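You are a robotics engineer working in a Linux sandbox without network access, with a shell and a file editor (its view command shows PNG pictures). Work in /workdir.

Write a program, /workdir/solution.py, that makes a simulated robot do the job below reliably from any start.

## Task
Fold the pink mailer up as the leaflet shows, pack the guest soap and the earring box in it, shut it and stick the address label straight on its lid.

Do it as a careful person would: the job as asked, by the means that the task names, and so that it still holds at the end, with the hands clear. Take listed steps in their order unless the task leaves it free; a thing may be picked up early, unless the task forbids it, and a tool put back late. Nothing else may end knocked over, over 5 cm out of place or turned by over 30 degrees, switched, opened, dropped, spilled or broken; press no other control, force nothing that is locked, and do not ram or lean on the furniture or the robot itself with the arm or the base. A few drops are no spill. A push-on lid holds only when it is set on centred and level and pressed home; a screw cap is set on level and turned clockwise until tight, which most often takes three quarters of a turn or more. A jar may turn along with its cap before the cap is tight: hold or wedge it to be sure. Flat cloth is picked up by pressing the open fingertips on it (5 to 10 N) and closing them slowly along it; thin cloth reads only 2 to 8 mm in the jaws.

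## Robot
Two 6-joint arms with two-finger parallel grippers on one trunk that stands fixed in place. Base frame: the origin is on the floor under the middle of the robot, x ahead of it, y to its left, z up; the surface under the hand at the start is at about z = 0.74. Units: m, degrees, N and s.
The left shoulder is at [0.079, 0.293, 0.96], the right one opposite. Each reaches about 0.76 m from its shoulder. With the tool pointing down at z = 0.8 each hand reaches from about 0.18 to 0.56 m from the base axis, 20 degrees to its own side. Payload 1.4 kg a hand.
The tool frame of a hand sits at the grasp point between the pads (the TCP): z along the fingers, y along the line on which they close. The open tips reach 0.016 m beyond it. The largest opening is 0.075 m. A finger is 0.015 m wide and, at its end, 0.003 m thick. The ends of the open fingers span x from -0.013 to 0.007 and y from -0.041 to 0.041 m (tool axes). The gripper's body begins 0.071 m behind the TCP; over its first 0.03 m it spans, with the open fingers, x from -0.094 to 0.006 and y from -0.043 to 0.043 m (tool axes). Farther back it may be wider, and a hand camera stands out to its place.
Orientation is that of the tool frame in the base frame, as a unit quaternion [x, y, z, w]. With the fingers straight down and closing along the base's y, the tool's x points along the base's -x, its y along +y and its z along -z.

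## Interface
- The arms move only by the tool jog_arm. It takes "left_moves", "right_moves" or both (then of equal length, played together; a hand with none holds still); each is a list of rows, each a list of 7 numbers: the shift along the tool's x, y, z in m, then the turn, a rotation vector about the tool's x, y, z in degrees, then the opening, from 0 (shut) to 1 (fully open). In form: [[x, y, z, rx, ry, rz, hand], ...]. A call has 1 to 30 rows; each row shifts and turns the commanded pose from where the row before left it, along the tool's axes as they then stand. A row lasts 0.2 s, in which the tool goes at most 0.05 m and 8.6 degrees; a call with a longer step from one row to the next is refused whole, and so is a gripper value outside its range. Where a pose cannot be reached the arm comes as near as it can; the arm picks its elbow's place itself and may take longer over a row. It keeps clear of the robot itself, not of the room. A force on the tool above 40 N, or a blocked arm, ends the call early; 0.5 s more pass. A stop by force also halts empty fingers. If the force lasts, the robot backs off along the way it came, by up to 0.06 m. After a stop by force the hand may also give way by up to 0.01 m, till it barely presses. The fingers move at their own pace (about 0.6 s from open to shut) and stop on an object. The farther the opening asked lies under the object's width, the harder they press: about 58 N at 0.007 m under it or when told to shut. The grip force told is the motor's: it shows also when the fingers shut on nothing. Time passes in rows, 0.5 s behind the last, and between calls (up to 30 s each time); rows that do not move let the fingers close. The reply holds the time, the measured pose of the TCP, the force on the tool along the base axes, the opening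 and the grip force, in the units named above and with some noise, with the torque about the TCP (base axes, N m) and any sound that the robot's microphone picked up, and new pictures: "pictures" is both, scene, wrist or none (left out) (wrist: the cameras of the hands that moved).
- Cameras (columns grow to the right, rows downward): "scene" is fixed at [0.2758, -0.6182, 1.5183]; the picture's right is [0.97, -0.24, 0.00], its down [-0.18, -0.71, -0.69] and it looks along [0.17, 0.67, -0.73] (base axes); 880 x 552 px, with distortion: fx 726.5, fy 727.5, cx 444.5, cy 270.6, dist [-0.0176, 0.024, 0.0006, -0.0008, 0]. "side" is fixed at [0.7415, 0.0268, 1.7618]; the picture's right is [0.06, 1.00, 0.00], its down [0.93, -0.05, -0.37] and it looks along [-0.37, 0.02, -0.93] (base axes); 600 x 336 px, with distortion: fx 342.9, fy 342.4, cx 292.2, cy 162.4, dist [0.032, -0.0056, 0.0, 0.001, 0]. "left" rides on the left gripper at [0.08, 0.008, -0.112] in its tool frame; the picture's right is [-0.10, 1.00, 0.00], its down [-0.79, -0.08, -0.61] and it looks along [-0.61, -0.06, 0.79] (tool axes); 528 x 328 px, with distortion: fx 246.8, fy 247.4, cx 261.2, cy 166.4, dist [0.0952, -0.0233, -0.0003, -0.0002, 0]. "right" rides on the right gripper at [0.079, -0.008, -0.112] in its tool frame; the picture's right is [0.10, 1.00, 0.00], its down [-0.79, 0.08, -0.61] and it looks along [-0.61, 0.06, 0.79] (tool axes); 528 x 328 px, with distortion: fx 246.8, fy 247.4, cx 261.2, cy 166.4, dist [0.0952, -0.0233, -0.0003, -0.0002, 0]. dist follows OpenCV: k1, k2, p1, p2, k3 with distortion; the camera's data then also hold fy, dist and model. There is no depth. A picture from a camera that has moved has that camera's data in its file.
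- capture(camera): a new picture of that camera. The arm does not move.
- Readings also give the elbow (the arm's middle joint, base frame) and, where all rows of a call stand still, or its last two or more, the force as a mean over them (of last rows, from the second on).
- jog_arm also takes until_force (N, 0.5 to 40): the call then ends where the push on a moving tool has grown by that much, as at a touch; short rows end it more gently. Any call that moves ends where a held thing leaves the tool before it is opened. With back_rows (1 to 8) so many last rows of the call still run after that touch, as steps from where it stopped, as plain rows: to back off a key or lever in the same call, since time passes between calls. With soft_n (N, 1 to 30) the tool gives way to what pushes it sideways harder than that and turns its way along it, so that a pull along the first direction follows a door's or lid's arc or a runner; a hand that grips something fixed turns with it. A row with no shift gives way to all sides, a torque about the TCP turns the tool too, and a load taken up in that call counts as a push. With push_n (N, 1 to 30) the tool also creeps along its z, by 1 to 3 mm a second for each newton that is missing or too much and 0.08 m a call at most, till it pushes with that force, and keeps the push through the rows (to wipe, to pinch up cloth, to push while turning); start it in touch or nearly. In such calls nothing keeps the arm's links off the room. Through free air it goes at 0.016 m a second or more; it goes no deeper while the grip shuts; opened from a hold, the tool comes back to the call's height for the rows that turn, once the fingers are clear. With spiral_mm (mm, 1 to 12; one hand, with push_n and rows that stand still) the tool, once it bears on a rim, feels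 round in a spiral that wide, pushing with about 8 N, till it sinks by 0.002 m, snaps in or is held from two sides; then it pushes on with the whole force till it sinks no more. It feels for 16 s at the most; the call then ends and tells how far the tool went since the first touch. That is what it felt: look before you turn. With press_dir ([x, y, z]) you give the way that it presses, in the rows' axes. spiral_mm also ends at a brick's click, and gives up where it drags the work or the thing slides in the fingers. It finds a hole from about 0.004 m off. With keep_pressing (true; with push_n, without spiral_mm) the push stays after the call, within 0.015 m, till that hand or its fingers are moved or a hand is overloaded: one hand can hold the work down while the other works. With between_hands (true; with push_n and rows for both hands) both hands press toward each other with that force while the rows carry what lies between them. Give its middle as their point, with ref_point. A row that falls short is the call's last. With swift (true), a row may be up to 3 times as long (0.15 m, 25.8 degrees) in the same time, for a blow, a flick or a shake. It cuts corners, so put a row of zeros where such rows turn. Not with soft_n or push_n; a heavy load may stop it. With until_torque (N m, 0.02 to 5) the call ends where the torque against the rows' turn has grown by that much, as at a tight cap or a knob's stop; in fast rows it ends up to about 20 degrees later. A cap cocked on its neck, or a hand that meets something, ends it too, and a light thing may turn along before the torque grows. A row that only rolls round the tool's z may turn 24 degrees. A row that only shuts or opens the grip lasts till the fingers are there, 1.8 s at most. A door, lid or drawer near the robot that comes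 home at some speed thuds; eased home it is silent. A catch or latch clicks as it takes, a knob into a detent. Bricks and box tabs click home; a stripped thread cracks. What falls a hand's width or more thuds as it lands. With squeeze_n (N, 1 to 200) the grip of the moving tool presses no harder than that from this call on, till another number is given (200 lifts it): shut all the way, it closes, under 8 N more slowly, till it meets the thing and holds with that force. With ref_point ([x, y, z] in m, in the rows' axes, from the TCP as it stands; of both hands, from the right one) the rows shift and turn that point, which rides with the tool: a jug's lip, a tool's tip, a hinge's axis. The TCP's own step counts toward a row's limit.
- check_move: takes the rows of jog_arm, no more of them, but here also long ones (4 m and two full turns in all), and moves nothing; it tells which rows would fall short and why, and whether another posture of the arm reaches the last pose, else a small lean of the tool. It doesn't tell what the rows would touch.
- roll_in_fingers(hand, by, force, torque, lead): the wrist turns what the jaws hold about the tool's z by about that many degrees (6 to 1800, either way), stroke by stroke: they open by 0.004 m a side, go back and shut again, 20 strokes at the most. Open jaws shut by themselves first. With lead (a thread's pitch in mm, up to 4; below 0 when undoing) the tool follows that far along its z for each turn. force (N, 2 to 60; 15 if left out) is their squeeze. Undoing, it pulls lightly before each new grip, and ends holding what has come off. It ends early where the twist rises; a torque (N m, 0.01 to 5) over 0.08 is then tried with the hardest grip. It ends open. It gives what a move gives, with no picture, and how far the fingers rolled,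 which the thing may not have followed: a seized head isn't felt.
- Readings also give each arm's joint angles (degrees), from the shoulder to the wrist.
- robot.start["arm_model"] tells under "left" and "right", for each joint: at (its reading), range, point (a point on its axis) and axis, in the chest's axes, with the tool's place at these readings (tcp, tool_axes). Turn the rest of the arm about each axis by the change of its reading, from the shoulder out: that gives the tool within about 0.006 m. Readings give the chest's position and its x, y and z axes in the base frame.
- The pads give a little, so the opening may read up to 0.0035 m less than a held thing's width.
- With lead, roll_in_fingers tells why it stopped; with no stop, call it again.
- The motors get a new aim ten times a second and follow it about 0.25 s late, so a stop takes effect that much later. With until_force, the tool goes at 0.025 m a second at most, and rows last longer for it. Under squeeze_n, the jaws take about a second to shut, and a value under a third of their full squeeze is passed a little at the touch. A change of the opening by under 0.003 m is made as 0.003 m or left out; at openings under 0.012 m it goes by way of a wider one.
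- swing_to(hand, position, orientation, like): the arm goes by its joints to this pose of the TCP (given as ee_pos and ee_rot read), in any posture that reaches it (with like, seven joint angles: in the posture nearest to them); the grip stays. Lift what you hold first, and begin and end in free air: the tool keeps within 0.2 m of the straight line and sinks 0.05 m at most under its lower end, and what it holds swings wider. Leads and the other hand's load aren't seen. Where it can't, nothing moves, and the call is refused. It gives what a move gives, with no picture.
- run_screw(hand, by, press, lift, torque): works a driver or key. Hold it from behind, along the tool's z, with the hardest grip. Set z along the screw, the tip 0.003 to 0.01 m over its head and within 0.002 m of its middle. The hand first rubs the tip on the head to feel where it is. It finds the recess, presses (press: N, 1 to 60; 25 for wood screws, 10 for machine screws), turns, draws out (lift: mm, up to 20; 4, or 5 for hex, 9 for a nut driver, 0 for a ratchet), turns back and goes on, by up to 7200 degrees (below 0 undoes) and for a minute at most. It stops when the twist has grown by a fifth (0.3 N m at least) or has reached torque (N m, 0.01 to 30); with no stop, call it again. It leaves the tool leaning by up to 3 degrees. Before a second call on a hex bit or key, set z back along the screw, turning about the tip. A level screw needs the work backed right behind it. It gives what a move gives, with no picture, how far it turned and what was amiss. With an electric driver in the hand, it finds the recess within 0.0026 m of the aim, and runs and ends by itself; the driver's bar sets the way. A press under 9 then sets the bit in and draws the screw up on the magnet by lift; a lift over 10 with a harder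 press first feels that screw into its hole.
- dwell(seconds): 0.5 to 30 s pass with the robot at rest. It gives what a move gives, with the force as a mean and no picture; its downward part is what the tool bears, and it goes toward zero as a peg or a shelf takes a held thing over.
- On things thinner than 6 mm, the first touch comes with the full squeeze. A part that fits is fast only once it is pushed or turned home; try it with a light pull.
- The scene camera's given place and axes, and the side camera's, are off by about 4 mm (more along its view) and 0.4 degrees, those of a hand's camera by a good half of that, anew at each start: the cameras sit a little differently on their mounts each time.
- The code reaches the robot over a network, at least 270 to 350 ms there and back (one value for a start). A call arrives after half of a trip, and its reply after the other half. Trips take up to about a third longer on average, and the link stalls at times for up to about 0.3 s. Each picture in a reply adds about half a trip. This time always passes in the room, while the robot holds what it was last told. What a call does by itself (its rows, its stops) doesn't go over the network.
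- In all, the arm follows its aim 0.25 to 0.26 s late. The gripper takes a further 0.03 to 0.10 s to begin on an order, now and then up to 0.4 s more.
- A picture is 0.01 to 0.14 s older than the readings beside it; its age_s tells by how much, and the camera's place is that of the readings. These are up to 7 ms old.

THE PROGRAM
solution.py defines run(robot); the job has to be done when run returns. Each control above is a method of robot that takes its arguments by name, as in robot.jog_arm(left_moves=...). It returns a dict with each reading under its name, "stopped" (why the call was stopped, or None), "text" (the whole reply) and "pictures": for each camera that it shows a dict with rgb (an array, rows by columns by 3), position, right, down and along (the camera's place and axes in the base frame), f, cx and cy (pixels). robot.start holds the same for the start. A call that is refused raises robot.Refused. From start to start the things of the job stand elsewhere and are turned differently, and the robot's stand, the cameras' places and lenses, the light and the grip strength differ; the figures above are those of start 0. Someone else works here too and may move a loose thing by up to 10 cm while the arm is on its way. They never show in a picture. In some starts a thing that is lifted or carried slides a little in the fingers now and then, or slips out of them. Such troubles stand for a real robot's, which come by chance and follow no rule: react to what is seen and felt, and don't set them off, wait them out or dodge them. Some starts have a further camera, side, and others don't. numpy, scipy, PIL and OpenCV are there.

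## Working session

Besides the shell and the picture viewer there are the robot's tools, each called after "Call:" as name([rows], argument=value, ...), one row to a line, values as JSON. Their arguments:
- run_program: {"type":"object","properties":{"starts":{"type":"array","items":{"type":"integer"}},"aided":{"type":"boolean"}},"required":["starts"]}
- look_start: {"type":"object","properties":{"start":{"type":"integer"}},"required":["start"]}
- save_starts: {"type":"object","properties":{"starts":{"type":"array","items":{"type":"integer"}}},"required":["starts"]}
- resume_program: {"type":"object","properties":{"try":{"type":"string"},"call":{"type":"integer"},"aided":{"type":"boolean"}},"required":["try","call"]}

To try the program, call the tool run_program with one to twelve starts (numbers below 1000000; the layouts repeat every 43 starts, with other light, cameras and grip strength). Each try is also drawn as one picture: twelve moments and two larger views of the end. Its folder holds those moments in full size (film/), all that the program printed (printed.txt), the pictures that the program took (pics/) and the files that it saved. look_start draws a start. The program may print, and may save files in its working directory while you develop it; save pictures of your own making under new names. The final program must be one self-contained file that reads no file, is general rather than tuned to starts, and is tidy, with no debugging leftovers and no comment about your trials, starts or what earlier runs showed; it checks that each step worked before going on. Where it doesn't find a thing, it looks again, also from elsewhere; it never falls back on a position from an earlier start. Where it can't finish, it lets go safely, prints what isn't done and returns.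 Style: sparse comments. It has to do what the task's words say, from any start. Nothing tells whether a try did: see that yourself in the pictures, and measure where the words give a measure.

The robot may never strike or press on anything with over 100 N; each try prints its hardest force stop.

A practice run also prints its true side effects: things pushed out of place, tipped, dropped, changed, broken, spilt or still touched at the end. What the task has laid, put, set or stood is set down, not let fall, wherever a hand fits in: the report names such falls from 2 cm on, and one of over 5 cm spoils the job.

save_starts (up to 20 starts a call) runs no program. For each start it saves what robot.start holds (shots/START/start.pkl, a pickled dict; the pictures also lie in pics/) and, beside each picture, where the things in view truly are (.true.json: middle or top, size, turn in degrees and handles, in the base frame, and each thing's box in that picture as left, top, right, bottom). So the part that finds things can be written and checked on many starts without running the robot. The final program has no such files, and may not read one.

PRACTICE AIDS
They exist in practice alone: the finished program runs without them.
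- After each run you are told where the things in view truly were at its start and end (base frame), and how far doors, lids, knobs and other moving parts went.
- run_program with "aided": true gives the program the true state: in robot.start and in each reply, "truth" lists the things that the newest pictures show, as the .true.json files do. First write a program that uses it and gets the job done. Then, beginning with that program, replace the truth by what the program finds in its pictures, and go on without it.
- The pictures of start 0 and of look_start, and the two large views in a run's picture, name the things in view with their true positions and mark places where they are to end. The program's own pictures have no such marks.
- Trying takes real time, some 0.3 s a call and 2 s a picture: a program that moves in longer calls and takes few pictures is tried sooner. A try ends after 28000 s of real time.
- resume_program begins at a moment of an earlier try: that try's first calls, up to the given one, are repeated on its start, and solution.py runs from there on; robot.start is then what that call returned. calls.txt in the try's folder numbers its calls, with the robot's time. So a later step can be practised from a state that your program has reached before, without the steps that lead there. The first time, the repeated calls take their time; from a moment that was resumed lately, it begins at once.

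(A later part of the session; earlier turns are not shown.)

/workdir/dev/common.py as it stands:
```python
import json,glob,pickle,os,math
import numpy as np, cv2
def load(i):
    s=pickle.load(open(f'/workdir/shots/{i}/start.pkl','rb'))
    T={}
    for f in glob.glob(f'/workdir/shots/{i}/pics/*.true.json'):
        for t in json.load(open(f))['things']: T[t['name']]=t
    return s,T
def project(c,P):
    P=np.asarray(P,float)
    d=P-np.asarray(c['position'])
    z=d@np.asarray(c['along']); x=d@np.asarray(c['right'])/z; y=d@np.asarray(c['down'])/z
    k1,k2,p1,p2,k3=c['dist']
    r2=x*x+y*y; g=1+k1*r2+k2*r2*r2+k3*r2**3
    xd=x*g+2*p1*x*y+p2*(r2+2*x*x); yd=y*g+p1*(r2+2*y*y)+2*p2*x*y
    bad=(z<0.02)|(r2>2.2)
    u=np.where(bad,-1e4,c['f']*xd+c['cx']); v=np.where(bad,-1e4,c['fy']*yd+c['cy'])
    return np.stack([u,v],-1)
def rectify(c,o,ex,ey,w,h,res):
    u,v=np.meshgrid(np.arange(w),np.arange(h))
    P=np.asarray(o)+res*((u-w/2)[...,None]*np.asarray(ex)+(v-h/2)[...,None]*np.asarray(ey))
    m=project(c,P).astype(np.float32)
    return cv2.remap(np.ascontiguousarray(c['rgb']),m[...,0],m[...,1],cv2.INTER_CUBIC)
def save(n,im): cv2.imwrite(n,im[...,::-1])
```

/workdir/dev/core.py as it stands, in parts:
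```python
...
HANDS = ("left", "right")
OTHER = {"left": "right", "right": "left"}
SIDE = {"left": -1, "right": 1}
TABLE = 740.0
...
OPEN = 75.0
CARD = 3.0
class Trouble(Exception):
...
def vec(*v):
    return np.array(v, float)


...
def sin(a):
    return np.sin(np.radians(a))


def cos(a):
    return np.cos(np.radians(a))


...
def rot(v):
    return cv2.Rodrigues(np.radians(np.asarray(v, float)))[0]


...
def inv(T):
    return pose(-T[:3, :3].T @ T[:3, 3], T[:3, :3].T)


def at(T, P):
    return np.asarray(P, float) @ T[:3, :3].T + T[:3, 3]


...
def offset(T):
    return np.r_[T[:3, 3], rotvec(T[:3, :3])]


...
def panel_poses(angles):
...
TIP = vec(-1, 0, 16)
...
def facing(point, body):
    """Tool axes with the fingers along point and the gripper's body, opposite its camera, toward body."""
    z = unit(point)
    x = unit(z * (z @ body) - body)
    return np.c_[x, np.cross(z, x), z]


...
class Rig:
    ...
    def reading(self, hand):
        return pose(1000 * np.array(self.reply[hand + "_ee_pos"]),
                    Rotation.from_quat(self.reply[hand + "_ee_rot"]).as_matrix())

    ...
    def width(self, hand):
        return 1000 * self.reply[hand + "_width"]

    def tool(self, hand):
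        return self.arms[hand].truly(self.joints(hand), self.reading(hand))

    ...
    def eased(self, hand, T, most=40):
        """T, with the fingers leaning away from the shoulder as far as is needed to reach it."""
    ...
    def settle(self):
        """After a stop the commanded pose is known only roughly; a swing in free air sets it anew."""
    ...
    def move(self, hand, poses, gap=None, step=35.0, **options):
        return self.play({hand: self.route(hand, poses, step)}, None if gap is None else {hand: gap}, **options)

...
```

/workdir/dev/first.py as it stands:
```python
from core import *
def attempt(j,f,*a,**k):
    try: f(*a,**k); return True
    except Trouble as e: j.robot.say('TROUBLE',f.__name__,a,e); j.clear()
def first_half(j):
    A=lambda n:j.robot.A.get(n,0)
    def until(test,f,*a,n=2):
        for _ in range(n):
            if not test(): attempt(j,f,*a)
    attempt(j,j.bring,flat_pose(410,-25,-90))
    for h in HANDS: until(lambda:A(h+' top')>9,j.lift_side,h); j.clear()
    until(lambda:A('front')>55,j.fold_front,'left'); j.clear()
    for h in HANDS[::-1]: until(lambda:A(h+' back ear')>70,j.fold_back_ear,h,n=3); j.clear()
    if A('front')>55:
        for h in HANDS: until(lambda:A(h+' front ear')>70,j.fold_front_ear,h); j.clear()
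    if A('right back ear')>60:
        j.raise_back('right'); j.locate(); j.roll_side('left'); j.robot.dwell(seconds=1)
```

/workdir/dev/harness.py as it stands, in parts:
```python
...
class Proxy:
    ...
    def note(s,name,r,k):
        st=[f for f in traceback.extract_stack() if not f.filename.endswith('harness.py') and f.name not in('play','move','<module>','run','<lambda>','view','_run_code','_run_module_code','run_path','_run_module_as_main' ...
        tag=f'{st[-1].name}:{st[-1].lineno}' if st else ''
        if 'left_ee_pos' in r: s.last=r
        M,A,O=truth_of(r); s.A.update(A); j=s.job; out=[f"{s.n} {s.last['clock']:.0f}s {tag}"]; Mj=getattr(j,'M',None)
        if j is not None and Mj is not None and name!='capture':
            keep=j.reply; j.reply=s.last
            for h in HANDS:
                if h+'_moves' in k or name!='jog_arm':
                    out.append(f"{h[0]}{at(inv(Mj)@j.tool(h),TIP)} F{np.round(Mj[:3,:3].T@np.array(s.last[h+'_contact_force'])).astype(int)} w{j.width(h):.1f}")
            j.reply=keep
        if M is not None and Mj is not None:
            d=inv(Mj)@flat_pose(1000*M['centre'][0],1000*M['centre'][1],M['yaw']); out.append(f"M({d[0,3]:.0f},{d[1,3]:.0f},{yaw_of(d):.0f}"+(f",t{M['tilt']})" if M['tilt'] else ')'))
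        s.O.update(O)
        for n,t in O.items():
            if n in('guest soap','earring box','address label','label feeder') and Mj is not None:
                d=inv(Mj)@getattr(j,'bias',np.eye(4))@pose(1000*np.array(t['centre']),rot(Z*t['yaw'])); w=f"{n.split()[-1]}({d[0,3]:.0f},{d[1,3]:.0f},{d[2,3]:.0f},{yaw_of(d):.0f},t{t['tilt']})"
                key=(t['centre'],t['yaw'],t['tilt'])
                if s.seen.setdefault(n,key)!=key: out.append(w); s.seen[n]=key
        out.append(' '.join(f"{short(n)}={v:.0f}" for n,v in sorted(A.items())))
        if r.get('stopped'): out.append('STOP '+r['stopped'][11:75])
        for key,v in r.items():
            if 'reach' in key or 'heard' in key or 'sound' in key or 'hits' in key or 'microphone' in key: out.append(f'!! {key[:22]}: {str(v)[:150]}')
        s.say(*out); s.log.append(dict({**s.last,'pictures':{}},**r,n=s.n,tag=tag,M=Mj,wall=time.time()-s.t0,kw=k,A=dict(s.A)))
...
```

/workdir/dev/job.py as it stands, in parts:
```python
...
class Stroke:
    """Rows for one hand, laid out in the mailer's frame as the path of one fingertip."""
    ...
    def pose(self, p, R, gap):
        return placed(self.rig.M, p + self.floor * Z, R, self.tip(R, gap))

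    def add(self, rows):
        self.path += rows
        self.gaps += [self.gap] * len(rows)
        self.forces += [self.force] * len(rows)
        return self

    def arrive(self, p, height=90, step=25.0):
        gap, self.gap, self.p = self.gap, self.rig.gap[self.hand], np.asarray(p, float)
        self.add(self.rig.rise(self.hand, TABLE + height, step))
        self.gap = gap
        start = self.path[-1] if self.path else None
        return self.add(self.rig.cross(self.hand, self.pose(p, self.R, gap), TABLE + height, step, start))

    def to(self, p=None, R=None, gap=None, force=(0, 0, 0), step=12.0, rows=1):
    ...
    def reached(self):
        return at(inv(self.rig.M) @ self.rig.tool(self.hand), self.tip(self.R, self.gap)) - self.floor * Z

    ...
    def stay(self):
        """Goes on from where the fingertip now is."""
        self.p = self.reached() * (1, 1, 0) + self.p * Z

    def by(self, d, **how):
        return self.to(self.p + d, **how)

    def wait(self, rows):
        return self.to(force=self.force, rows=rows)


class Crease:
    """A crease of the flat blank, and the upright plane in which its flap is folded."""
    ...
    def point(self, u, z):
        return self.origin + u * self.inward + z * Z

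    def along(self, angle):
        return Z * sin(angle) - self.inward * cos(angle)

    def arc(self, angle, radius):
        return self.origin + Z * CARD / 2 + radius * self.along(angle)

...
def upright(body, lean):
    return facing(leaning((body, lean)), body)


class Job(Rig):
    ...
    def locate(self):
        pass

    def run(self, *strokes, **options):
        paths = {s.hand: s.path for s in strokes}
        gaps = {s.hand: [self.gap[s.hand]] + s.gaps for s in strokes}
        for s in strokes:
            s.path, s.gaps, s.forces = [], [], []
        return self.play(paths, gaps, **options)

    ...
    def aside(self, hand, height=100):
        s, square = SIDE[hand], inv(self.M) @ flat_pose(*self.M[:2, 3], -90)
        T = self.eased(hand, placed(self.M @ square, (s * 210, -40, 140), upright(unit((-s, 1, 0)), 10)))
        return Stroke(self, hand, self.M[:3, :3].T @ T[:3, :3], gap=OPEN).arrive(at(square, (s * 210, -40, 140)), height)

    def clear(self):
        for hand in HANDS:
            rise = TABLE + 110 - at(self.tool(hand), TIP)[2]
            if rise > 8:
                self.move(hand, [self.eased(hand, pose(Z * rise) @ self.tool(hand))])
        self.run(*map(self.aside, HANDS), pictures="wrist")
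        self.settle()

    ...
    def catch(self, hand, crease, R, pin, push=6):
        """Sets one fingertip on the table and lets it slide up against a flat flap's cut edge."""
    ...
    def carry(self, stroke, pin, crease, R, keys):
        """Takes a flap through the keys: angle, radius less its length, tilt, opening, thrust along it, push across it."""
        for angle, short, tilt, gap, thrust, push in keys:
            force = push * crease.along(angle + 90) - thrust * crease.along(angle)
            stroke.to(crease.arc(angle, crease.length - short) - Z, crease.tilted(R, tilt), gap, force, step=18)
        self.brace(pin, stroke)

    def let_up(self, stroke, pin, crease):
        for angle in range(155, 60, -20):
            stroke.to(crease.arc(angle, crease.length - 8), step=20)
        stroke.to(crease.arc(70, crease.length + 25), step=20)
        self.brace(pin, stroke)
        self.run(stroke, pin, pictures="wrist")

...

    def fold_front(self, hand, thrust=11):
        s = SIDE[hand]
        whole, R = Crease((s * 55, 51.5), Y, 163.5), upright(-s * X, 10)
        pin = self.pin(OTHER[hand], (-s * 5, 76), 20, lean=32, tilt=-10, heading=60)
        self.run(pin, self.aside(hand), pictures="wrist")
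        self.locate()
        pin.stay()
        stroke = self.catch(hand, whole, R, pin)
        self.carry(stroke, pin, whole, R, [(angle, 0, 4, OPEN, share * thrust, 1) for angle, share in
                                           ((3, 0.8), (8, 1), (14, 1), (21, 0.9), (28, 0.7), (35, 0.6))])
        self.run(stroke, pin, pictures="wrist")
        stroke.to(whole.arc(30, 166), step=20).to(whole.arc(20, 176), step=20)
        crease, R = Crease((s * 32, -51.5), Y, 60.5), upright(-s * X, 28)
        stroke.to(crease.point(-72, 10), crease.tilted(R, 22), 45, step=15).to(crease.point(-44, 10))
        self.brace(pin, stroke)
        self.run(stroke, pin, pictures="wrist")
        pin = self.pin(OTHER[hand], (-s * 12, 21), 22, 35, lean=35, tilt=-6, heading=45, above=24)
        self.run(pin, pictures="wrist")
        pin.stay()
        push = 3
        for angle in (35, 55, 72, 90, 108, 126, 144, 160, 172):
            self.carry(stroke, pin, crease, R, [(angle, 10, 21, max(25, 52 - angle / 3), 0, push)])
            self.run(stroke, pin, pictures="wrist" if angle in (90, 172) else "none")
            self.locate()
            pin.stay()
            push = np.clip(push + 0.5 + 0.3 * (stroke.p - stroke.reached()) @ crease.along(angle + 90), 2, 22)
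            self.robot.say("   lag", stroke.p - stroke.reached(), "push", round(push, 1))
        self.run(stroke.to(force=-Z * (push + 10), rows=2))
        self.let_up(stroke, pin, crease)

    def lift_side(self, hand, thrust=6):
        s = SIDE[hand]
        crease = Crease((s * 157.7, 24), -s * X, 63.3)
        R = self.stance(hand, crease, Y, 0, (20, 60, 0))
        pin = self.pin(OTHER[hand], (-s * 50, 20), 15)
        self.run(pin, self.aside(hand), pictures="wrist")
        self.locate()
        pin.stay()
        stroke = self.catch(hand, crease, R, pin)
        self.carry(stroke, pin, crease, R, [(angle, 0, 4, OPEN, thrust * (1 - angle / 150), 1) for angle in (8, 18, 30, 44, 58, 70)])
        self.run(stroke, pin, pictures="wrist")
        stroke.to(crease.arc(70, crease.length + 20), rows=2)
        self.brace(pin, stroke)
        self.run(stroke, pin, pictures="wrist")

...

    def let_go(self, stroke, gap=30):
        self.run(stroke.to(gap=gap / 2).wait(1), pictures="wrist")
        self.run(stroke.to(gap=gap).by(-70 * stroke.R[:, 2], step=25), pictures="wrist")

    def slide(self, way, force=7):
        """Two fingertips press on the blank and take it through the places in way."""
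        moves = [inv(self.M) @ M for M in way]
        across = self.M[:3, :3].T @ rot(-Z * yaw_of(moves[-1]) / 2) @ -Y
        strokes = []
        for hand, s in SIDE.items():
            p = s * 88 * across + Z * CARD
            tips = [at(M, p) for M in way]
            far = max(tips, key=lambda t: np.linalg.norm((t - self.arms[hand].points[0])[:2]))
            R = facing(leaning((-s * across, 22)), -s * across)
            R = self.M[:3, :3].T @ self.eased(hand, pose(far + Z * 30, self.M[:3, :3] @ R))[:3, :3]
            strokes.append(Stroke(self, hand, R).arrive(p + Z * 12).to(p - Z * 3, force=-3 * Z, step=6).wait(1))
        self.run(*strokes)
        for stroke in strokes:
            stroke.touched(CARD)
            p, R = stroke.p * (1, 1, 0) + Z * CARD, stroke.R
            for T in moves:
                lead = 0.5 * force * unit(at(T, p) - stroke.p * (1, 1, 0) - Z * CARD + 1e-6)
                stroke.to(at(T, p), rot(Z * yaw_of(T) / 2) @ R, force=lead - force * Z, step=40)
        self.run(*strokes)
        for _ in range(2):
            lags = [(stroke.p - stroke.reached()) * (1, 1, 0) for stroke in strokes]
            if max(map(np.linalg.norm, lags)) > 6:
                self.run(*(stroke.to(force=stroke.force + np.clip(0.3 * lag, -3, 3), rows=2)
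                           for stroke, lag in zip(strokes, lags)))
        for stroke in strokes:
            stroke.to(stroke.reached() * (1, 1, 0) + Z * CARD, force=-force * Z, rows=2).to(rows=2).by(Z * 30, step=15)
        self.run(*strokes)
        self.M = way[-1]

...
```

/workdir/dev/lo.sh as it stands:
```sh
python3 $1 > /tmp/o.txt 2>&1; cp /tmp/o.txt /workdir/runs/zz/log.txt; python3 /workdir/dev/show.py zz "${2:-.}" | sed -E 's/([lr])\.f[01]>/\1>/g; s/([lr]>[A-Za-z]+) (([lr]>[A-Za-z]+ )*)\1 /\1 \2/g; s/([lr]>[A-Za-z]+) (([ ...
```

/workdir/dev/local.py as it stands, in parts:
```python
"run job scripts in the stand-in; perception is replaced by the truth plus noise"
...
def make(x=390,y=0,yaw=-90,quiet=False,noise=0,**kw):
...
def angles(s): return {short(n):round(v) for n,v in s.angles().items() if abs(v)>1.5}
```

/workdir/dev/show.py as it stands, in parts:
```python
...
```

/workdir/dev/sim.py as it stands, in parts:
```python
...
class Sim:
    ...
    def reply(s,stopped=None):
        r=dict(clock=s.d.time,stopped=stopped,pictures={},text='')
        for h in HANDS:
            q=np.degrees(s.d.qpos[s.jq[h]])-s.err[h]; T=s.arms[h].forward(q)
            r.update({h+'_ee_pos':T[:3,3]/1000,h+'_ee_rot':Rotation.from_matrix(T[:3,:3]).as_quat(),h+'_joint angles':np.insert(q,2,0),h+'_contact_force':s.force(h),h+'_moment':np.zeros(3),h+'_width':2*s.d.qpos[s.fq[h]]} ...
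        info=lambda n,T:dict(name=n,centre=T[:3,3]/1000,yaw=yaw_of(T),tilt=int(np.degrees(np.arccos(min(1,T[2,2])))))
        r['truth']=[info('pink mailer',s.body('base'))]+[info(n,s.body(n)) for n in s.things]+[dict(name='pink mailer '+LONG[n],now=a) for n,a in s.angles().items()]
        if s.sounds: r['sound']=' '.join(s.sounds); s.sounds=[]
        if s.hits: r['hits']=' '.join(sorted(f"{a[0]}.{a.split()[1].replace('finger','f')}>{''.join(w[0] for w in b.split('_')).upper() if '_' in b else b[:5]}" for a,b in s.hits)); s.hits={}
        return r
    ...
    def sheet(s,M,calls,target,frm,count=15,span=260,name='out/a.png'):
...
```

View /workdir/out/a.png

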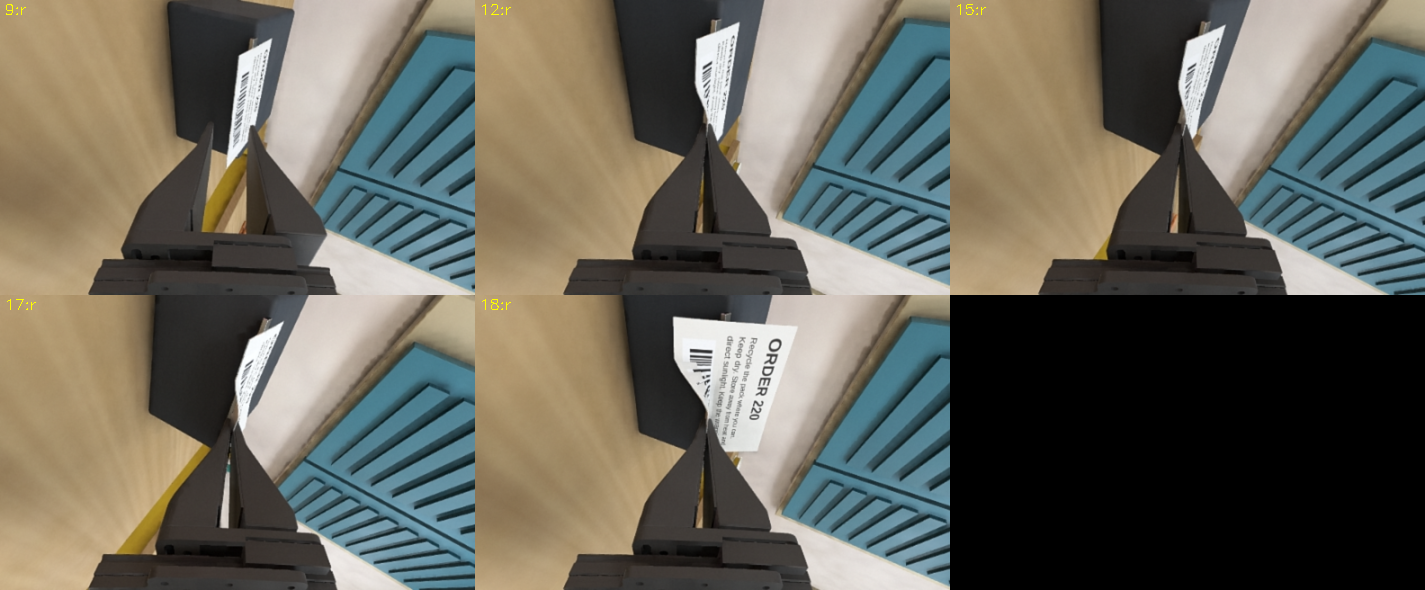

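```bash
cd /workdir; python dev/show.py 025_start18 | cut -c1-175 | sed -E 's/ w7[45]//g; s/M\(0,0,0\)//' | awk 'NR>4' | head -150; cat runs/027_start18/solution.py | tail -25; python dev/show.py 027 | cut -c1-200
```

```text
4 14s calibrate:139 l[-171 -44 100] F[-1 0 2] r[175 0 98] F[1 0 2] M(-4,-6,1) 
5 18s slide:350 l[-86 -10 6] F[-2 -1 16] w0 r[87 3 4] F[1 -2 7] w0 M(-10,-1,2) 
6 20s slide:357 l[-90 23 6] F[-1 -8 11] w0 r[75 70 3] F[3 -6 7] w0 M(-15,32,8) 
7 21s slide:361 l[-92 40 7] F[-2 -5 7] w0 r[74 69 3] F[0 1 6] w0 M(-15,32,8) 
8 23s slide:361 l[-90 41 7] F[0 0 7] w0 r[74 69 3] F[2 -3 5] w0 M(-15,32,8) 
9 25s slide:365 l[-91 42 33] F[0 0 -2] w0 r[75 70 32] F[-1 0 -3] w0 M(-15,32,8) 
10 28s bring:378 M(-9,-15,0) 
11 32s lift_side:270 r[50 16 3] F[-1 0 11] w0 M(-12,-0,2) 
12 36s catch:188 l[-190 22 4] F[1 1 15] M(-12,-0,2) 
13 40s lift_side:275 l[-136 26 61] F[0 -3 -1] r[49 14 4] F[0 2 13] w0 M(-9,-0,2) 
14 41s lift_side:278 l[-148 24 80] F[0 1 -2] r[51 14 4] F[0 0 12] w0 M(-9,-0,2) 
15 45s lift_side:270 r[49 15 3] F[0 2 13] w0 M(-9,-1,2) 
16 49s catch:188 l[-190 23 4] F[0 1 14] M(-12,-0,2) 
17 53s lift_side:275 l[-144 24 62] F[-3 -1 1] r[46 15 4] F[1 1 10] w0 M(-10,-0,1) LI=22 LT=39 LW=3
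18 54s lift_side:278 l[-149 24 79] F[2 5 -2] r[48 15 3] F[-1 2 12] w0 M(-10,-0,1) LI=6 LT=15 LW=0
19 56s clear:171 l[-149 28 104] F[0 1 -2] M(-10,-0,1) 
20 57s clear:171 r[46 17 109] F[-1 0 -2] w0 M(-9,-1,1) 
21 60s clear:172 M(-9,-1,1) 
22 64s lift_side:270 l[-50 16 5] F[-2 -2 25] w0 M(-9,-0,1) 
23 68s catch:188 r[188 24 -1] F[0 -3 7] M(-12,-0,2) 
24 71s lift_side:275 l[-52 14 6] F[-4 -3 20] w0 r[147 24 57] F[4 0 1] M(-12,-0,2) RI=35 RT=28
25 73s lift_side:278 l[-53 14 6] F[-2 -3 20] w0 r[149 23 76] F[-1 0 -3] M(-12,-0,2) RI=12 RT=9
26 77s lift_side:270 l[-49 15 5] F[-3 -2 23] w0 M(-13,-1,2) 
27 81s catch:188 r[188 25 0] F[0 -1 4] M(-12,-0,2) 
28 84s lift_side:275 l[-47 16 6] F[-3 -3 20] w0 r[137 26 56] F[2 0 -2] M(-12,-0,2) RI=31 RT=26 RW=14
29 86s lift_side:278 l[-48 16 6] F[-1 -1 22] w0 r[148 23 76] F[-2 1 -2] M(-12,-0,2) RI=13 RT=9 RW=0
30 88s clear:171 l[-46 20 107] F[1 0 -2] w0 M(-13,-1,2) 
31 89s clear:171 r[147 25 105] F[0 1 -1] M(-13,-1,2) 
32 92s clear:172 M(-13,-1,2) 
33 96s fold_front:239 r[10 78 -2] F[-2 4 17] w0 M(-13,-1,2) 
34 100s catch:188 l[-51 -83 5] F[0 -1 19] M(-12,-0,2) 
35 104s fold_front:245 l[-53 -42 96] F[-1 -8 0] r[12 79 -2] F[-3 6 16] w0 M(-12,9,2,t30) B=30 F=7 LW=2 RW=2
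36 109s fold_front:250 l[-29 -81 19] F[-3 -6 1] w45 r[13 81 -2] F[0 -3 15] w0 M(-12,2,2,t7) B=7 F=0
37 113s fold_front:252 r[13 24 0] F[-1 1 19] w0 M(-11,4,1) F=10
38 115s fold_front:257 l[-24 -69 42] F[1 0 -2] w42 r[15 24 0] F[-3 1 15] w0 M(-10,4,1) F=0
   lag [-3.  -1.5 -1. ] push 3.0
39 116s fold_front:257 l[-26 -53 56] F[-1 -1 -3] w34 r[14 20 0] F[-2 0 16] w0 M(-12,-0,2) 
   lag [ -1.9 -12.7  -3.4] push 2.0
40 118s fold_front:257 l[-27 -46 61] F[0 0 -2] w28 r[14 20 0] F[-4 -2 15] w0 M(-12,-0,2) 
   lag [-0.8 -9.1 -2.3] push 2.0
41 119s fold_front:257 l[-27 -32 64] F[-3 -3 1] w25 r[14 20 0] F[-5 -2 15] w0 M(-12,-0,2) 
   lag [-0.6 -9.3 -3.6] push 2.0
42 120s fold_front:257 l[-28 -18 61] F[-3 -3 2] w25 r[14 20 0] F[-4 -2 15] w0 M(-12,-0,2) 
   lag [ 0.9 -7.8 -3.6] push 2.0
43 122s fold_front:257 l[-29 -6 51] F[-2 -3 1] w25 r[14 21 0] F[-3 1 17] w0 M(-12,-0,2) 
   lag [ 1.8 -4.8 -0.8] push 2.0
44 123s fold_front:257 l[-31 1 38] F[-2 -2 2] w25 r[13 21 0] F[-1 0 17] w0 M(-12,-0,2) 
   lag [ 3.7 -1.   1.5] push 2.0
45 124s fold_front:257 l[-32 5 25] F[-2 -3 2] w25 r[13 21 1] F[-2 0 18] w0 M(-12,-0,2) 
   lag [4.4 2.1 1.7] push 2.2
46 126s fold_front:257 l[-32 5 13] F[-3 -6 6] w25 r[13 21 0] F[-1 -2 16] w0 M(-12,-0,2) 
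   lag [5.  4.2 3.1] push 2.0
47 127s fold_front:262 l[-33 4 11] F[-2 -2 14] w24 M(-12,-0,2) 
48 130s let_up:212 l[-24 -69 90] F[1 3 -2] w25 r[14 21 0] F[-4 0 18] w0 M(-12,-0,2) 
49 134s fold_front:239 r[8 78 -2] F[-1 3 16] w0 M(-7,1,2,t8) 
50 138s catch:188 l[-53 -85 5] F[0 0 19] M(-12,-0,2,t1) B=1
51 142s fold_front:245 l[-54 -40 96] F[-2 -5 -1] r[3 75 -2] F[0 -1 15] w0 M(-12,9,2,t33) B=32 F=7
52 147s fold_front:250 l[-28 -82 19] F[-2 -6 2] w45 r[4 78 -2] F[0 -3 14] w0 M(-12,-0,2,t8) B=8 F=1
53 151s fold_front:252 r[14 25 0] F[-2 2 18] w0 M(-11,2,2) F=11
54 154s fold_front:257 l[-29 -83 35] F[1 -3 -6] w40 r[15 25 1] F[-3 2 20] w0 M(-11,3,1,t3) F=17
   lag [ 1.1 12.   5.5] push 6.9
55 155s fold_front:257 l[-27 -65 52] F[1 -4 -2] w34 r[14 22 0] F[-2 2 17] w0 M(-11,3,1) F=51 LW=0
   lag [-0.7  2.5  0.2] push 8.1
56 156s fold_front:257 l[-26 -42 66] F[-3 -8 -1] w29 r[14 18 0] F[-3 5 16] w0 M(-12,-1,2) F=85
   lag [ -1.2 -13.8  -7.2] push 3.9
57 158s fold_front:257 l[-27 -33 64] F[-2 -7 2] w25 r[14 20 1] F[-2 3 16] w0 M(-12,-1,2) F=97
   lag [-0.8 -8.4 -4.2] push 2.0
58 159s fold_front:257 l[-26 -21 59] F[-2 -5 3] w25 r[14 22 0] F[-2 3 16] w0 M(-12,-1,2) F=111
   lag [-1.2 -3.9 -1.7] push 2.0
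59 160s fold_front:257 l[-26 -8 52] F[-2 -6 3] w25 r[14 22 0] F[0 -2 17] w0 M(-12,-1,2) F=128
   lag [-1.2 -2.7 -1.8] push 2.1
60 162s fold_front:257 l[-26 1 42] F[-3 -7 13] w25 r[14 22 0] F[-2 -2 17] w0 M(-12,-1,2) F=143 LFE=-14 RFE=-14
   lag [-1.5 -1.  -2.6] push 3.1
61 163s fold_front:257 l[-12 5 35] F[-2 -10 18] w25 r[14 23 0] F[-2 2 18] w0 M(-12,-1,2) F=150 LFE=-37 RFE=-37
   lag [-15.5   1.3  -8.2] push 6.0
62 164s fold_front:257 l[-13 9 26] F[-3 -10 25] w25 r[14 23 0] F[-2 -2 14] w0 M(-12,-1,2) F=162 LFE=-79 RFE=-79
   lag [-14.3   0.4  -9. ] push 9.2
63 166s fold_front:262 l[-17 4 18] F[-1 -6 26] w24 M(-12,-1,2) 
64 169s let_up:212 l[-25 -70 88] F[1 1 -2] w25 r[14 23 0] F[-4 0 18] w0 M(-12,-1,2) F=91 LFE=-42 RFE=-42
65 170s clear:171 l[-23 -67 108] F[1 1 -2] w25 M(-12,-1,2) 
66 172s clear:171 r[15 27 104] F[0 0 -2] w0 M(-8,1,2,t9) 
67 174s clear:172 M(-8,1,2,t9) 
68 179s fold_back_ear:219 l[-48 74 4] F[-4 -4 26] w0 M(-8,1,2,t9) LW=2
69 183s catch:188 r[106 76 0] F[0 0 5] M(-12,-1,2,t9) 
70 187s fold_back_ear:230 l[-52 72 5] F[-3 -1 23] w0 r[85 76 45] F[4 2 8] w36 M(-12,-1,2,t9) RBE=70
71 189s fold_back_ear:232 l[-53 71 4] F[-2 -3 22] w0 r[44 73 8] F[3 -4 11] w25 M(-12,-1,2,t9) RBE=172
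72 192s let_up:212 l[-54 71 4] F[-1 -3 24] w0 r[105 77 68] F[0 1 -2] w25 M(-12,-1,2,t9) RBE=92
73 194s clear:171 l[-53 78 104] F[0 0 -2] w0 M(-12,-1,2,t9) 
74 195s clear:171 r[103 80 106] F[0 1 -2] w25 M(-12,-1,2,t9) 
75 198s clear:172 M(-12,-1,2,t9) 
76 202s fold_back_ear:219 r[48 76 1] F[0 0 19] w0 M(-12,-1,2,t9) 
77 206s catch:188 l[-109 76 5] F[-2 -5 16] M(-12,-1,2,t9) 
78 210s fold_back_ear:230 l[-77 76 46] F[-1 -4 -1] w35 r[47 74 2] F[0 1 11] w0 M(-12,-1,2,t9) LBE=81
79 212s fold_back_ear:232 l[-48 74 14] F[-6 -5 16] w25 r[47 75 2] F[0 -1 13] w0 M(-12,-1,2,t9) LBE=172
80 215s let_up:212 l[-107 81 72] F[0 1 -4] w25 r[49 75 1] F[0 0 14] w0 M(-12,-1,2,t9) LBE=92
81 216s clear:171 l[-108 85 104] F[1 1 -2] w25 M(-12,-1,2,t9) 
82 218s clear:171 r[48 80 110] F[0 -1 -2] w0 M(-12,-1,2,t9) 
83 220s clear:172 M(-12,-1,2,t9) 
84 224s fold_front_ear:282 r[49 14 2] F[1 -1 18] w0 M(-12,-2,2) 
85 232s fold_front_ear:292 l[-56 -49 30] F[-1 2 1] w13 M(-12,-1,2) F=86 LFE=167
86 233s fold_front_ear:292 l[-56 -49 30] F[-4 -3 0] w7 M(-12,-1,2) F=89 LFE=172
87 237s fold_front_ear:295 l[-112 -43 82] F[0 0 -2] w46 M(-12,-1,2) F=83 LFE=94
88 238s clear:171 l[-111 -39 108] F[1 0 -2] w46 M(-12,-1,2) 
89 240s clear:171 r[45 20 110] F[-1 1 -2] w0 M(-11,-0,2,t9) 
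90 242s clear:172 M(-11,-0,2,t9) 
91 246s fold_front_ear:282 l[-50 14 4] F[-2 -2 26] w0 M(-11,-1,2) B=10
92 254s fold_front_ear:292 r[56 -51 30] F[3 -1 -1] w7 M(-12,1,2) F=90 RFE=172 RW=0
93 256s fold_front_ear:292 r[56 -51 30] F[4 -1 0] w7 M(-12,1,2) 
94 259s fold_front_ear:295 r[111 -48 82] F[0 0 -3] w52 M(-12,1,2) F=83 RFE=96
95 261s clear:171 l[-47 19 106] F[-1 1 -2] w0 M(-13,0,2,t10) LW=0
96 262s clear:171 r[108 -46 111] F[1 0 -2] w52 M(-13,0,2,t10) 
97 264s clear:172 M(-13,0,2,t10) 
98 268s take_back_ear:303 l[-88 90 32] F[2 4 4] w2 M(-13,1,2,t10) LBE=90 LW=2
99 276s raise_back:316 l[-91 55 44] F[2 4 1] w2 M(-13,-5,2) B=42 LW=0
100 277s raise_back:316 l[-91 51 44] F[0 3 1] w2 M(-14,-7,2) B=46
101 282s take_back_ear:303 r[88 58 49] F[3 -4 2] w2 M(-13,-1,2) RBE=90
102 284s raise_back:319 l[-87 18 75] F[2 3 -2] w36 M(-13,-1,2) 
103 290s raise_back:321 r[88 23 41] F[0 -6 19] w2 M(-13,0,3) B=89
104 294s roll_side:327 l[-238 -7 8] F[0 -1 2] w0 M(-12,-0,2) 
105 299s roll_side:331 l[-81 -9 55] F[-2 -3 3] w54 M(-11,-2,3) LBE=93 LI=17 LT=64 LW=90 RBE=92
106 303s roll_side:334 l[-82 2 36] F[0 -1 1] w26 M(-9,15,-5) STOP row 12 (left hand): the held thing left the tool; the commanded LBE=90 LFE=92 LI=65 LT=90 RBE=86
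107 305s roll_side:335 l[-86 2 34] F[-3 -3 5] w17 M(-9,15,-5) LI=89 LT=78
108 308s roll_side:336 l[-90 -7 87] F[1 0 -3] w27 M(-11,12,-3) LFE=89 LI=50 LT=55 LW=66 LWg=17 RBE=88
109 310s first_half:17 l[-90 -8 87] F[0 -1 -2] w27 r[93 25 44] F[1 0 2] w2 M(-11,12,-3) 
wall 1037
from job import *
from first import *
RES=('025_start18',103)
class J(Aided,Job): pass
def script(j):
    A=lambda n:j.robot.A.get(n,0)
    def seat(hand):
        s=SIDE[hand]; ok=lambda:A(hand+' top')>82
        st=j.roll_side(hand)
        for sq in (20,9):
            j.run(st.wait(3),squeeze_n=sq,pictures='wrist'); j.robot.say('  grip',j.reply[hand+'_grasp_force'])
            if ok(): return st
        for f in (10,18,26):
            j.run(st.to(force=-f*Z,rows=2).wait(1),pictures='wrist')
            if ok(): return st
        j.run(st.to(rows=2),squeeze_n=200)
        for a in (8,8,-16,-8):
            j.run(st.to(R=rot(Y*s*a)@st.R,rows=3).wait(1),pictures='wrist')
            if ok(): return st
        return st
    j.locate()
    st=seat('left')
    j.run(st.to(gap=16).wait(1),pictures='wrist',squeeze_n=200)
    j.run(st.to(st.p+X*8,gap=34).wait(1),pictures='wrist')
def run(robot): runjob(robot,J,script,RES)
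== 027_start18
104 294s roll_side:336 l[-238 2 8] F[0 -1 3] w0 M(-12,-0,2) B=89 F=83 LI=6 LT=15 RBE=90 RFE=96 RI=13 RT=9
105 300s roll_side:340 l[-78 4 56] F[-3 -3 4] w66 M(-11,-1,3) LBE=92 LFE=94 LI=18 LT=62 LW=90
106 305s roll_side:343 l[-75 7 20] F[-1 -2 2] w35 M(-10,-1,3) LFE=90 LI=62 LT=90 RBE=92
107 308s roll_side:344 l[-88 7 19] F[4 2 1] w8 M(-9,-1,3) LBE=90 LI=111 LT=69
108 310s seat:13 l[-88 7 19] F[3 3 1] w9 M(-9,-1,3) 
  grip 23.1
109 311s seat:13 l[-88 7 19] F[4 2 1] w9 M(-9,-1,3) 
  grip 12.2
110 313s seat:16 l[-88 6 18] F[1 1 8] w9 M(-9,-1,3) 
111 315s seat:16 l[-89 4 15] F[2 1 13] w9 M(-9,-1,3) LI=102 LT=78
112 317s seat:16 l[-90 1 10] F[2 5 13] w9 M(-9,-1,3) LI=100 LT=80
113 318s seat:18 l[-87 6 15] F[1 2 0] w9 M(-9,-1,3) 
114 320s seat:20 l[-101 4 14] F[11 7 0] w10 M(-23,-3,3) LI=102 LT=78 RBE=89
115 322s seat:20 l[-107 4 14] F[11 1 6] w14 M(-30,-4,3) F=88 LI=104 LT=75 RBE=87
116 324s seat:20 l[-95 5 19] F[-4 -4 1] w8 M(-19,-1,3,t2) LI=102 LT=79 RBE=90 RW=2
117 326s seat:20 l[-88 6 21] F[-11 -3 8] w9 M(-11,2,3,t2) LI=100 LT=81 RBE=93
118 328s script:25 l[-93 5 18] F[5 3 -3] w16 M(-11,1,4,t1) 
119 330s script:26 l[-97 2 18] F[1 0 -2] w34 M(-11,1,4,t1) 
wall 278
```

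```bash
cd /workdir; cp dev/job.py dev/job_ctx9.py; python - <<'E'
import re
s=open('dev/job.py').read()
a=s.index('    def fold_front(self'); b=s.index('    def lift_side(')
s=s[:a]+'''    def fold_front(self, hand, thrust=11):
        s = SIDE[hand]
        crease, R = Crease((s * 40, -51.5), Y, 60.5), upright(-s * X, 26)
        if self.angles.get("front", 0) < 25:
            stroke = self.tip_front(hand, crease, R, thrust)
        else:
            stroke = Stroke(self, hand, crease.tilted(R, 21), -Y, 45)
        pin = self.pin(OTHER[hand], (-s * 22, 21), 22, 60, lean=33, tilt=-4, heading=35, above=30)
        self.run(pin, pictures="wrist")
        self.locate()
        pin.stay()
        if stroke.p is None:
            stroke.arrive(crease.point(-66, 14), 80)
        else:
            stroke.to(crease.point(-4, 42), gap=24).wait(1)
        for angle in range(int(self.angles["front"]), 125, 18):
            self.carry(stroke, pin, crease, R, [(angle, 11, 21, 34, 0, 3)])
        self.carry(stroke, pin, crease, R, [(angle, 10, 21, 25, 0, push) for angle, push in ((135, 5), (150, 9), (162, 14), (172, 20))])
        self.run(stroke.wait(1), pin, pictures="wrist")
        self.let_up(stroke, pin, crease)

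    def tip_front(self, hand, crease, R, thrust):
        """Tips the base and front wall up together, pinches the wall and stands it on the base."""
        s = SIDE[hand]
        whole, steep = Crease((s * 50, 51.5), Y, 163.5), upright(-s * X, 10)
        pin = self.pin(OTHER[hand], (-s * 25, 78), 20, lean=32, tilt=-4, heading=30)
        self.run(pin, self.aside(hand), pictures="wrist")
        self.locate()
        pin.stay()
        stroke = self.catch(hand, whole, steep, pin)
        self.carry(stroke, pin, whole, steep, [(angle, 0, 4, OPEN, share * thrust, 1) for angle, share in
                                               ((3, 0.8), (8, 1), (14, 1), (21, 0.9), (28, 0.7), (35, 0.5))])
        self.carry(stroke, pin, whole, upright(-s * X, 18), ((42, 2, 22, 60, 3, 1), (46, 10, 36, 45, 1, 1), (46, 26, 42, 30, 0, 0)))
        self.run(stroke, pin, pictures="wrist")
        self.run(stroke.to(gap=0).wait(1), pictures="wrist", squeeze_n=200)
        self.locate()
        if self.width(hand) < 1.2:
            raise Trouble("the front wall slipped off the finger")
        for k in np.linspace(0, 1, 9)[1:]:
            base, wall = 46 * (1 - k), 46 + 44 * k
            p = whole.arc(base, 103) + 34.5 * whole.along(wall) - s * X * 10 * k
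            stroke.to(p, crease.tilted(upright(-s * X, 18 + 8 * k), 90 - wall), force=-4 * k * Z, step=18)
        self.run(stroke, pictures="wrist")
        return stroke

'''+s[b:]
s=s.replace("def lift_side(self, hand, thrust=6):","def lift_side(self, hand, thrust=10):")
a=s.index('    def let_go(self'); b=s.index('    def slide(self')
s=s[:a]+'''    def clicked(self):
        return "click" in str(self.reply.get("heard", ""))

    def lock_side(self, stroke):
        """Strokes the pinched inner wall down under a light grip till its tab clicks home."""
        locked = self.clicked()
        for force in (0, 16, 24, 32):
            if not locked:
                self.run(stroke.to(force=-force * Z, rows=2).wait(2), squeeze_n=9, pictures="wrist")
                locked = self.clicked()
        stroke.p = stroke.reached()
        self.run(stroke.to(force=-12 * Z, rows=2).wait(1), squeeze_n=200)
        return locked or self.clicked()

    def let_go(self, stroke, gap=30):
        stroke.to(rows=1).to(gap=gap).wait(1)
        self.run(stroke.by(-75 * stroke.R[:, 2], step=25), pictures="wrist")

    def in_panel(self, name):
        return panel_poses(self.angles)[name]

    def lid_pose(self, hand, lean):
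        """The lid's frame, and tool axes that close across the lid with the fingers leaning in from the hand's side."""
        F, s = self.in_panel("lid"), SIDE[hand]
        return F, F[:3, :3] @ facing(vec(-s * sin(lean), -cos(lean), 0), vec(-s, 1, 0))

    def hold_lid(self, hand):
        s, (F, R) = SIDE[hand], self.lid_pose(hand, 70)
        stroke = Stroke(self, hand, R, gap=50).arrive(at(F, (s * 165, 165, 1.5)), 110)
        stroke.to(at(F, (s * 120, 150, 1.5)), step=20).to(at(F, (s * 58, 148, 1.5)), step=20)
        self.run(stroke.to(gap=0).wait(1).to(force=-12 * Z, rows=2), squeeze_n=200, pictures="wrist")
        return stroke

    def fold_over(self, hand, hinge, out, lean):
        """One finger sweeps a flap of the standing lid round its crease, then the two pinch it flat."""
        F, R = self.lid_pose(hand, lean)
        spot = lambda a, b: at(F, vec(*hinge, CARD / 2) + a * out + b * Z)
        stroke = Stroke(self, hand, R, F[:3, 2]).arrive(spot(80, -18), 110)
        for a, b, gap in ((34, -18, 0), (33, 0, 14), (29, 17, 30), (18, 32, 44), (3, 38, 50), (-13, 35, 46),
                          (-25, 25, 35), (-32, 13, 21)):
            stroke.to(spot(a, b), gap=gap)
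        self.run(stroke, pictures="wrist")
        self.run(stroke.to(spot(-33, 3), gap=0).wait(1), squeeze_n=200, pictures="wrist")
        return stroke, [(spot(a, b), None, gap) for a, b, gap in ((-28, 20, 32), (-10, 34, 46), (15, 38, 50), (75, 38, 50))]

    def leave(self, stroke, way):
        for key in way:
            stroke.to(*key, step=18)
        self.run(stroke, pictures="wrist")

    def fold_lid_flaps(self):
        holder = self.hold_lid("left")
        self.locate()
        self.leave(*self.fold_over("right", (25, 212.1), Y, 25))
        self.run(self.aside("right", 200), pictures="wrist")
        self.locate()
        right = self.fold_over("right", (82.1, 148), X, 70)
        self.run(right[0].to(force=-12 * Z, rows=2), holder.to(rows=1).to(gap=40).by(-115 * X, step=25), pictures="wrist")
        self.locate()
        left = self.fold_over("left", (-82.1, 148), -X, 70)
        self.leave(*left)
        self.leave(*right)

    def shut_lid(self, hand):
        """Squeezes the tuck flap toward the lid, steers it in behind the front wall and presses the lid home."""
        s, R = SIDE[hand], upright(-SIDE[hand] * X, 15)

        def grip(lid, tuck, tilt=None):
            T = panel_poses({**self.angles, "lid": lid + 90 - self.angles["back"], "tuck": tuck})
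            rear, front = at(T["lid"], (s * 30, 174, 0)), at(T["tuck"], (s * 30, 242, 0))
            d = rear - front
            if tilt is None:
                return rear, front, rot(X * np.degrees(np.arctan2(d[2], d[1]))) @ R, np.linalg.norm(d)
            return rear, front, rot(X * tilt) @ R, 56

        lid = self.angles["lid"] + self.angles["back"] - 90
        _, front, tilted, gap = grip(lid, self.angles["tuck"], 0)
        stroke = Stroke(self, hand, tilted, -Y, gap).arrive(front + 20 * Z, 190)
        for angle in np.arange(lid, 42, 9):
            stroke.to(*grip(angle, 101, 0)[1:])
        self.run(stroke, pictures="wrist")
        for angle, tuck in ((44, 104), (45, 124), (53, 124), (61, 124), (69, 124)):
            rear, *key = grip(angle, tuck)
            stroke.to(*key, step=8)
            self.run(stroke, pictures="wrist", squeeze_n=15)
        press = Stroke(self, hand, stroke.R, Y, stroke.gap)
        press.p = rear
        press.to(gap=60).to(R=rot(X * 14) @ R, gap=OPEN)
        self.run(press, pictures="wrist")
        for angle, force in ((76, 2), (83, 4), (90, 8), (90, 22)):
            press.to(grip(angle, 90)[0], force=-force * Z, rows=2)
        self.run(press.wait(1), pictures="wrist")
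        self.run(press.to(rows=2).by(60 * Z, step=15), pictures="wrist")

    def carry_thing(self, hand, start, goal, lean, width):
        """Takes a flat thing across its X, from one pose to another (both in the mailer's frame)."""
        tip, R = vec(0, 4, 6), upright(Y, lean)
        stroke = Stroke(self, hand, start[:3, :3] @ R, gap=OPEN).arrive(at(start, tip + 30 * Z), 120)
        self.run(stroke.to(at(start, tip)).wait(1), pictures="wrist")
        self.run(stroke.to(gap=0).wait(5), squeeze_n=16, pictures="wrist")
        if abs(self.width(hand) - width) > 6:
            raise Trouble("the fingers missed a thing")
        above = at(goal, tip - 75 * R[:, 2])
        stroke = Stroke(self, hand, goal[:3, :3] @ R).arrive(above + vec(0, -40, 30), 100).to(above, step=20)
        self.run(stroke, pictures="wrist")
        self.run(stroke.to(at(goal, tip), force=-2 * Z).wait(1), pictures="wrist")
        self.run(stroke.to(gap=width + 9, rows=1).wait(2).to(above, step=20).by(vec(0, -40, 30), step=25), pictures="wrist")

'''+s[b:]
s=s.replace('''        for hand in HANDS:
            rise = TABLE + 110 - at(self.tool(hand), TIP)[2]
            if rise > 8:
                self.move(hand, [self.eased(hand, pose(Z * rise) @ self.tool(hand))])
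        self.run(*map(self.aside, HANDS), pictures="wrist")
        self.settle()''','''        strokes = [self.aside(hand, 110) for hand in HANDS]
        self.run(*(stroke.wait(1) for stroke in strokes), pictures="wrist")
        for hand in HANDS:
            drift = offset(inv(self.aim[hand]) @ self.reading(hand))
            if np.linalg.norm(drift[:3]) > 9 or np.linalg.norm(drift[3:]) > 3:
                self.aim[hand] = self.reading(hand)
                self.adrift.add(hand)
        self.settle()
        self.locate()''')
open('dev/job.py','w').write(s)
s=open('dev/sim.py').read()
s=s.replace("r['sound']=' '.join","r['heard']=' '.join")
open('dev/sim.py','w').write(s)
E
cat > /tmp/t1.py <<'E'
import sys; sys.path.insert(0,'/workdir/dev')
from local import *
s,j=make(410,-25,-90,impratio=100)
j.clear(); j.fold_front('left'); j.clear()
s.sheet(j.M,range(3,12),(0,0,50),(-0.25,-0.1,0.15) if 0 else (1,-0.25,0.35),span=330)
E
time sh dev/lo.sh /tmp/t1.py
```

```text
== zz
1 3s clear:176 M(-0,-0,-0) 
Traceback (most recent call last):
  File "/tmp/t1.py", line 4, in <module>
    j.clear(); j.fold_front('left'); j.clear()
               ~~~~~~~~~~~~^^^^^^^^
  File "/workdir/dev/job.py", line 249, in fold_front
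    stroke = self.tip_front(hand, crease, R, thrust)
  File "/workdir/dev/job.py", line 271, in tip_front
    self.run(pin, self.aside(hand), pictures="wrist")
    ~~~~~~~~^^^^^^^^^^^^^^^^^^^^^^^^^^^^^^^^^^^^^^^^^
  File "/workdir/dev/job.py", line 152, in run
    return self.play(paths, gaps, **options)
           ~~~~~~~~~^^^^^^^^^^^^^^^^^^^^^^^^
  File "/workdir/dev/core.py", line 524, in play
    self.reply = self.robot.jog_arm(**rows, pictures=pictures if done + row == count else "none", **options)
                 ~~~~~~~~~~~~~~~~~~^^^^^^^^^^^^^^^^^^^^^^^^^^^^^^^^^^^^^^^^^^^^^^^^^^^^^^^^^^^^^^^^^^^^^^^^^
  File "/workdir/dev/harness.py", line 48, in call
    r=getattr(s.rb,name)(**k); s.n+=1; s.note(name,r,k); return r
                                       ~~~~~~^^^^^^^^^^
  File "/workdir/dev/harness.py", line 73, in note
    if s.seen.setdefault(n,key)!=key: out.append(w); s.seen[n]=key
       ^^^^^^^^^^^^^^^^^^^^^^^^^^^^^
ValueError: The truth value of an array with more than one element is ambiguous. Use a.any() or a.all()
real	0m2.784s
user	0m2.837s
sys	0m0.051s
```

```bash
cd /workdir; sed -i "s/key=(t\['centre'\],t\['yaw'\],t\['tilt'\])/key=(tuple(np.round(t['centre'],3)),round(t['yaw']),t['tilt'])/" dev/harness.py; time sh dev/lo.sh /tmp/t1.py
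```

```text
== zz
1 3s clear:176 M(-0,-0,-0) 
2 6s tip_front:271 r[23 80 6] F[0 0 20] w-2 M(-0,-0,-0)  r>back 
3 10s catch:198 l[-47 -82 4] F[-1 0 13] w75 M(-0,0,0)  l>table r>back 
4 16s tip_front:278 l[-55 -42 104] F[-3 -5 4] w30 r[25 86 6] F[1 1 23] w-2 M(-4,11,-4,t19)  l>front l>table r>back B=19 F=52
5 18s tip_front:279 l[-54 -50 96] F[-3 -5 3] w-2 M(-4,12,-4,t19)  l>front r>back F=55
Traceback (most recent call last):
  File "/tmp/t1.py", line 4, in <module>
    j.clear(); j.fold_front('left'); j.clear()
               ~~~~~~~~~~~~^^^^^^^^
  File "/workdir/dev/job.py", line 249, in fold_front
    stroke = self.tip_front(hand, crease, R, thrust)
  File "/workdir/dev/job.py", line 282, in tip_front
    raise Trouble("the front wall slipped off the finger")
core.Trouble: the front wall slipped off the finger
real	0m5.912s
user	0m6.064s
sys	0m0.045s
```

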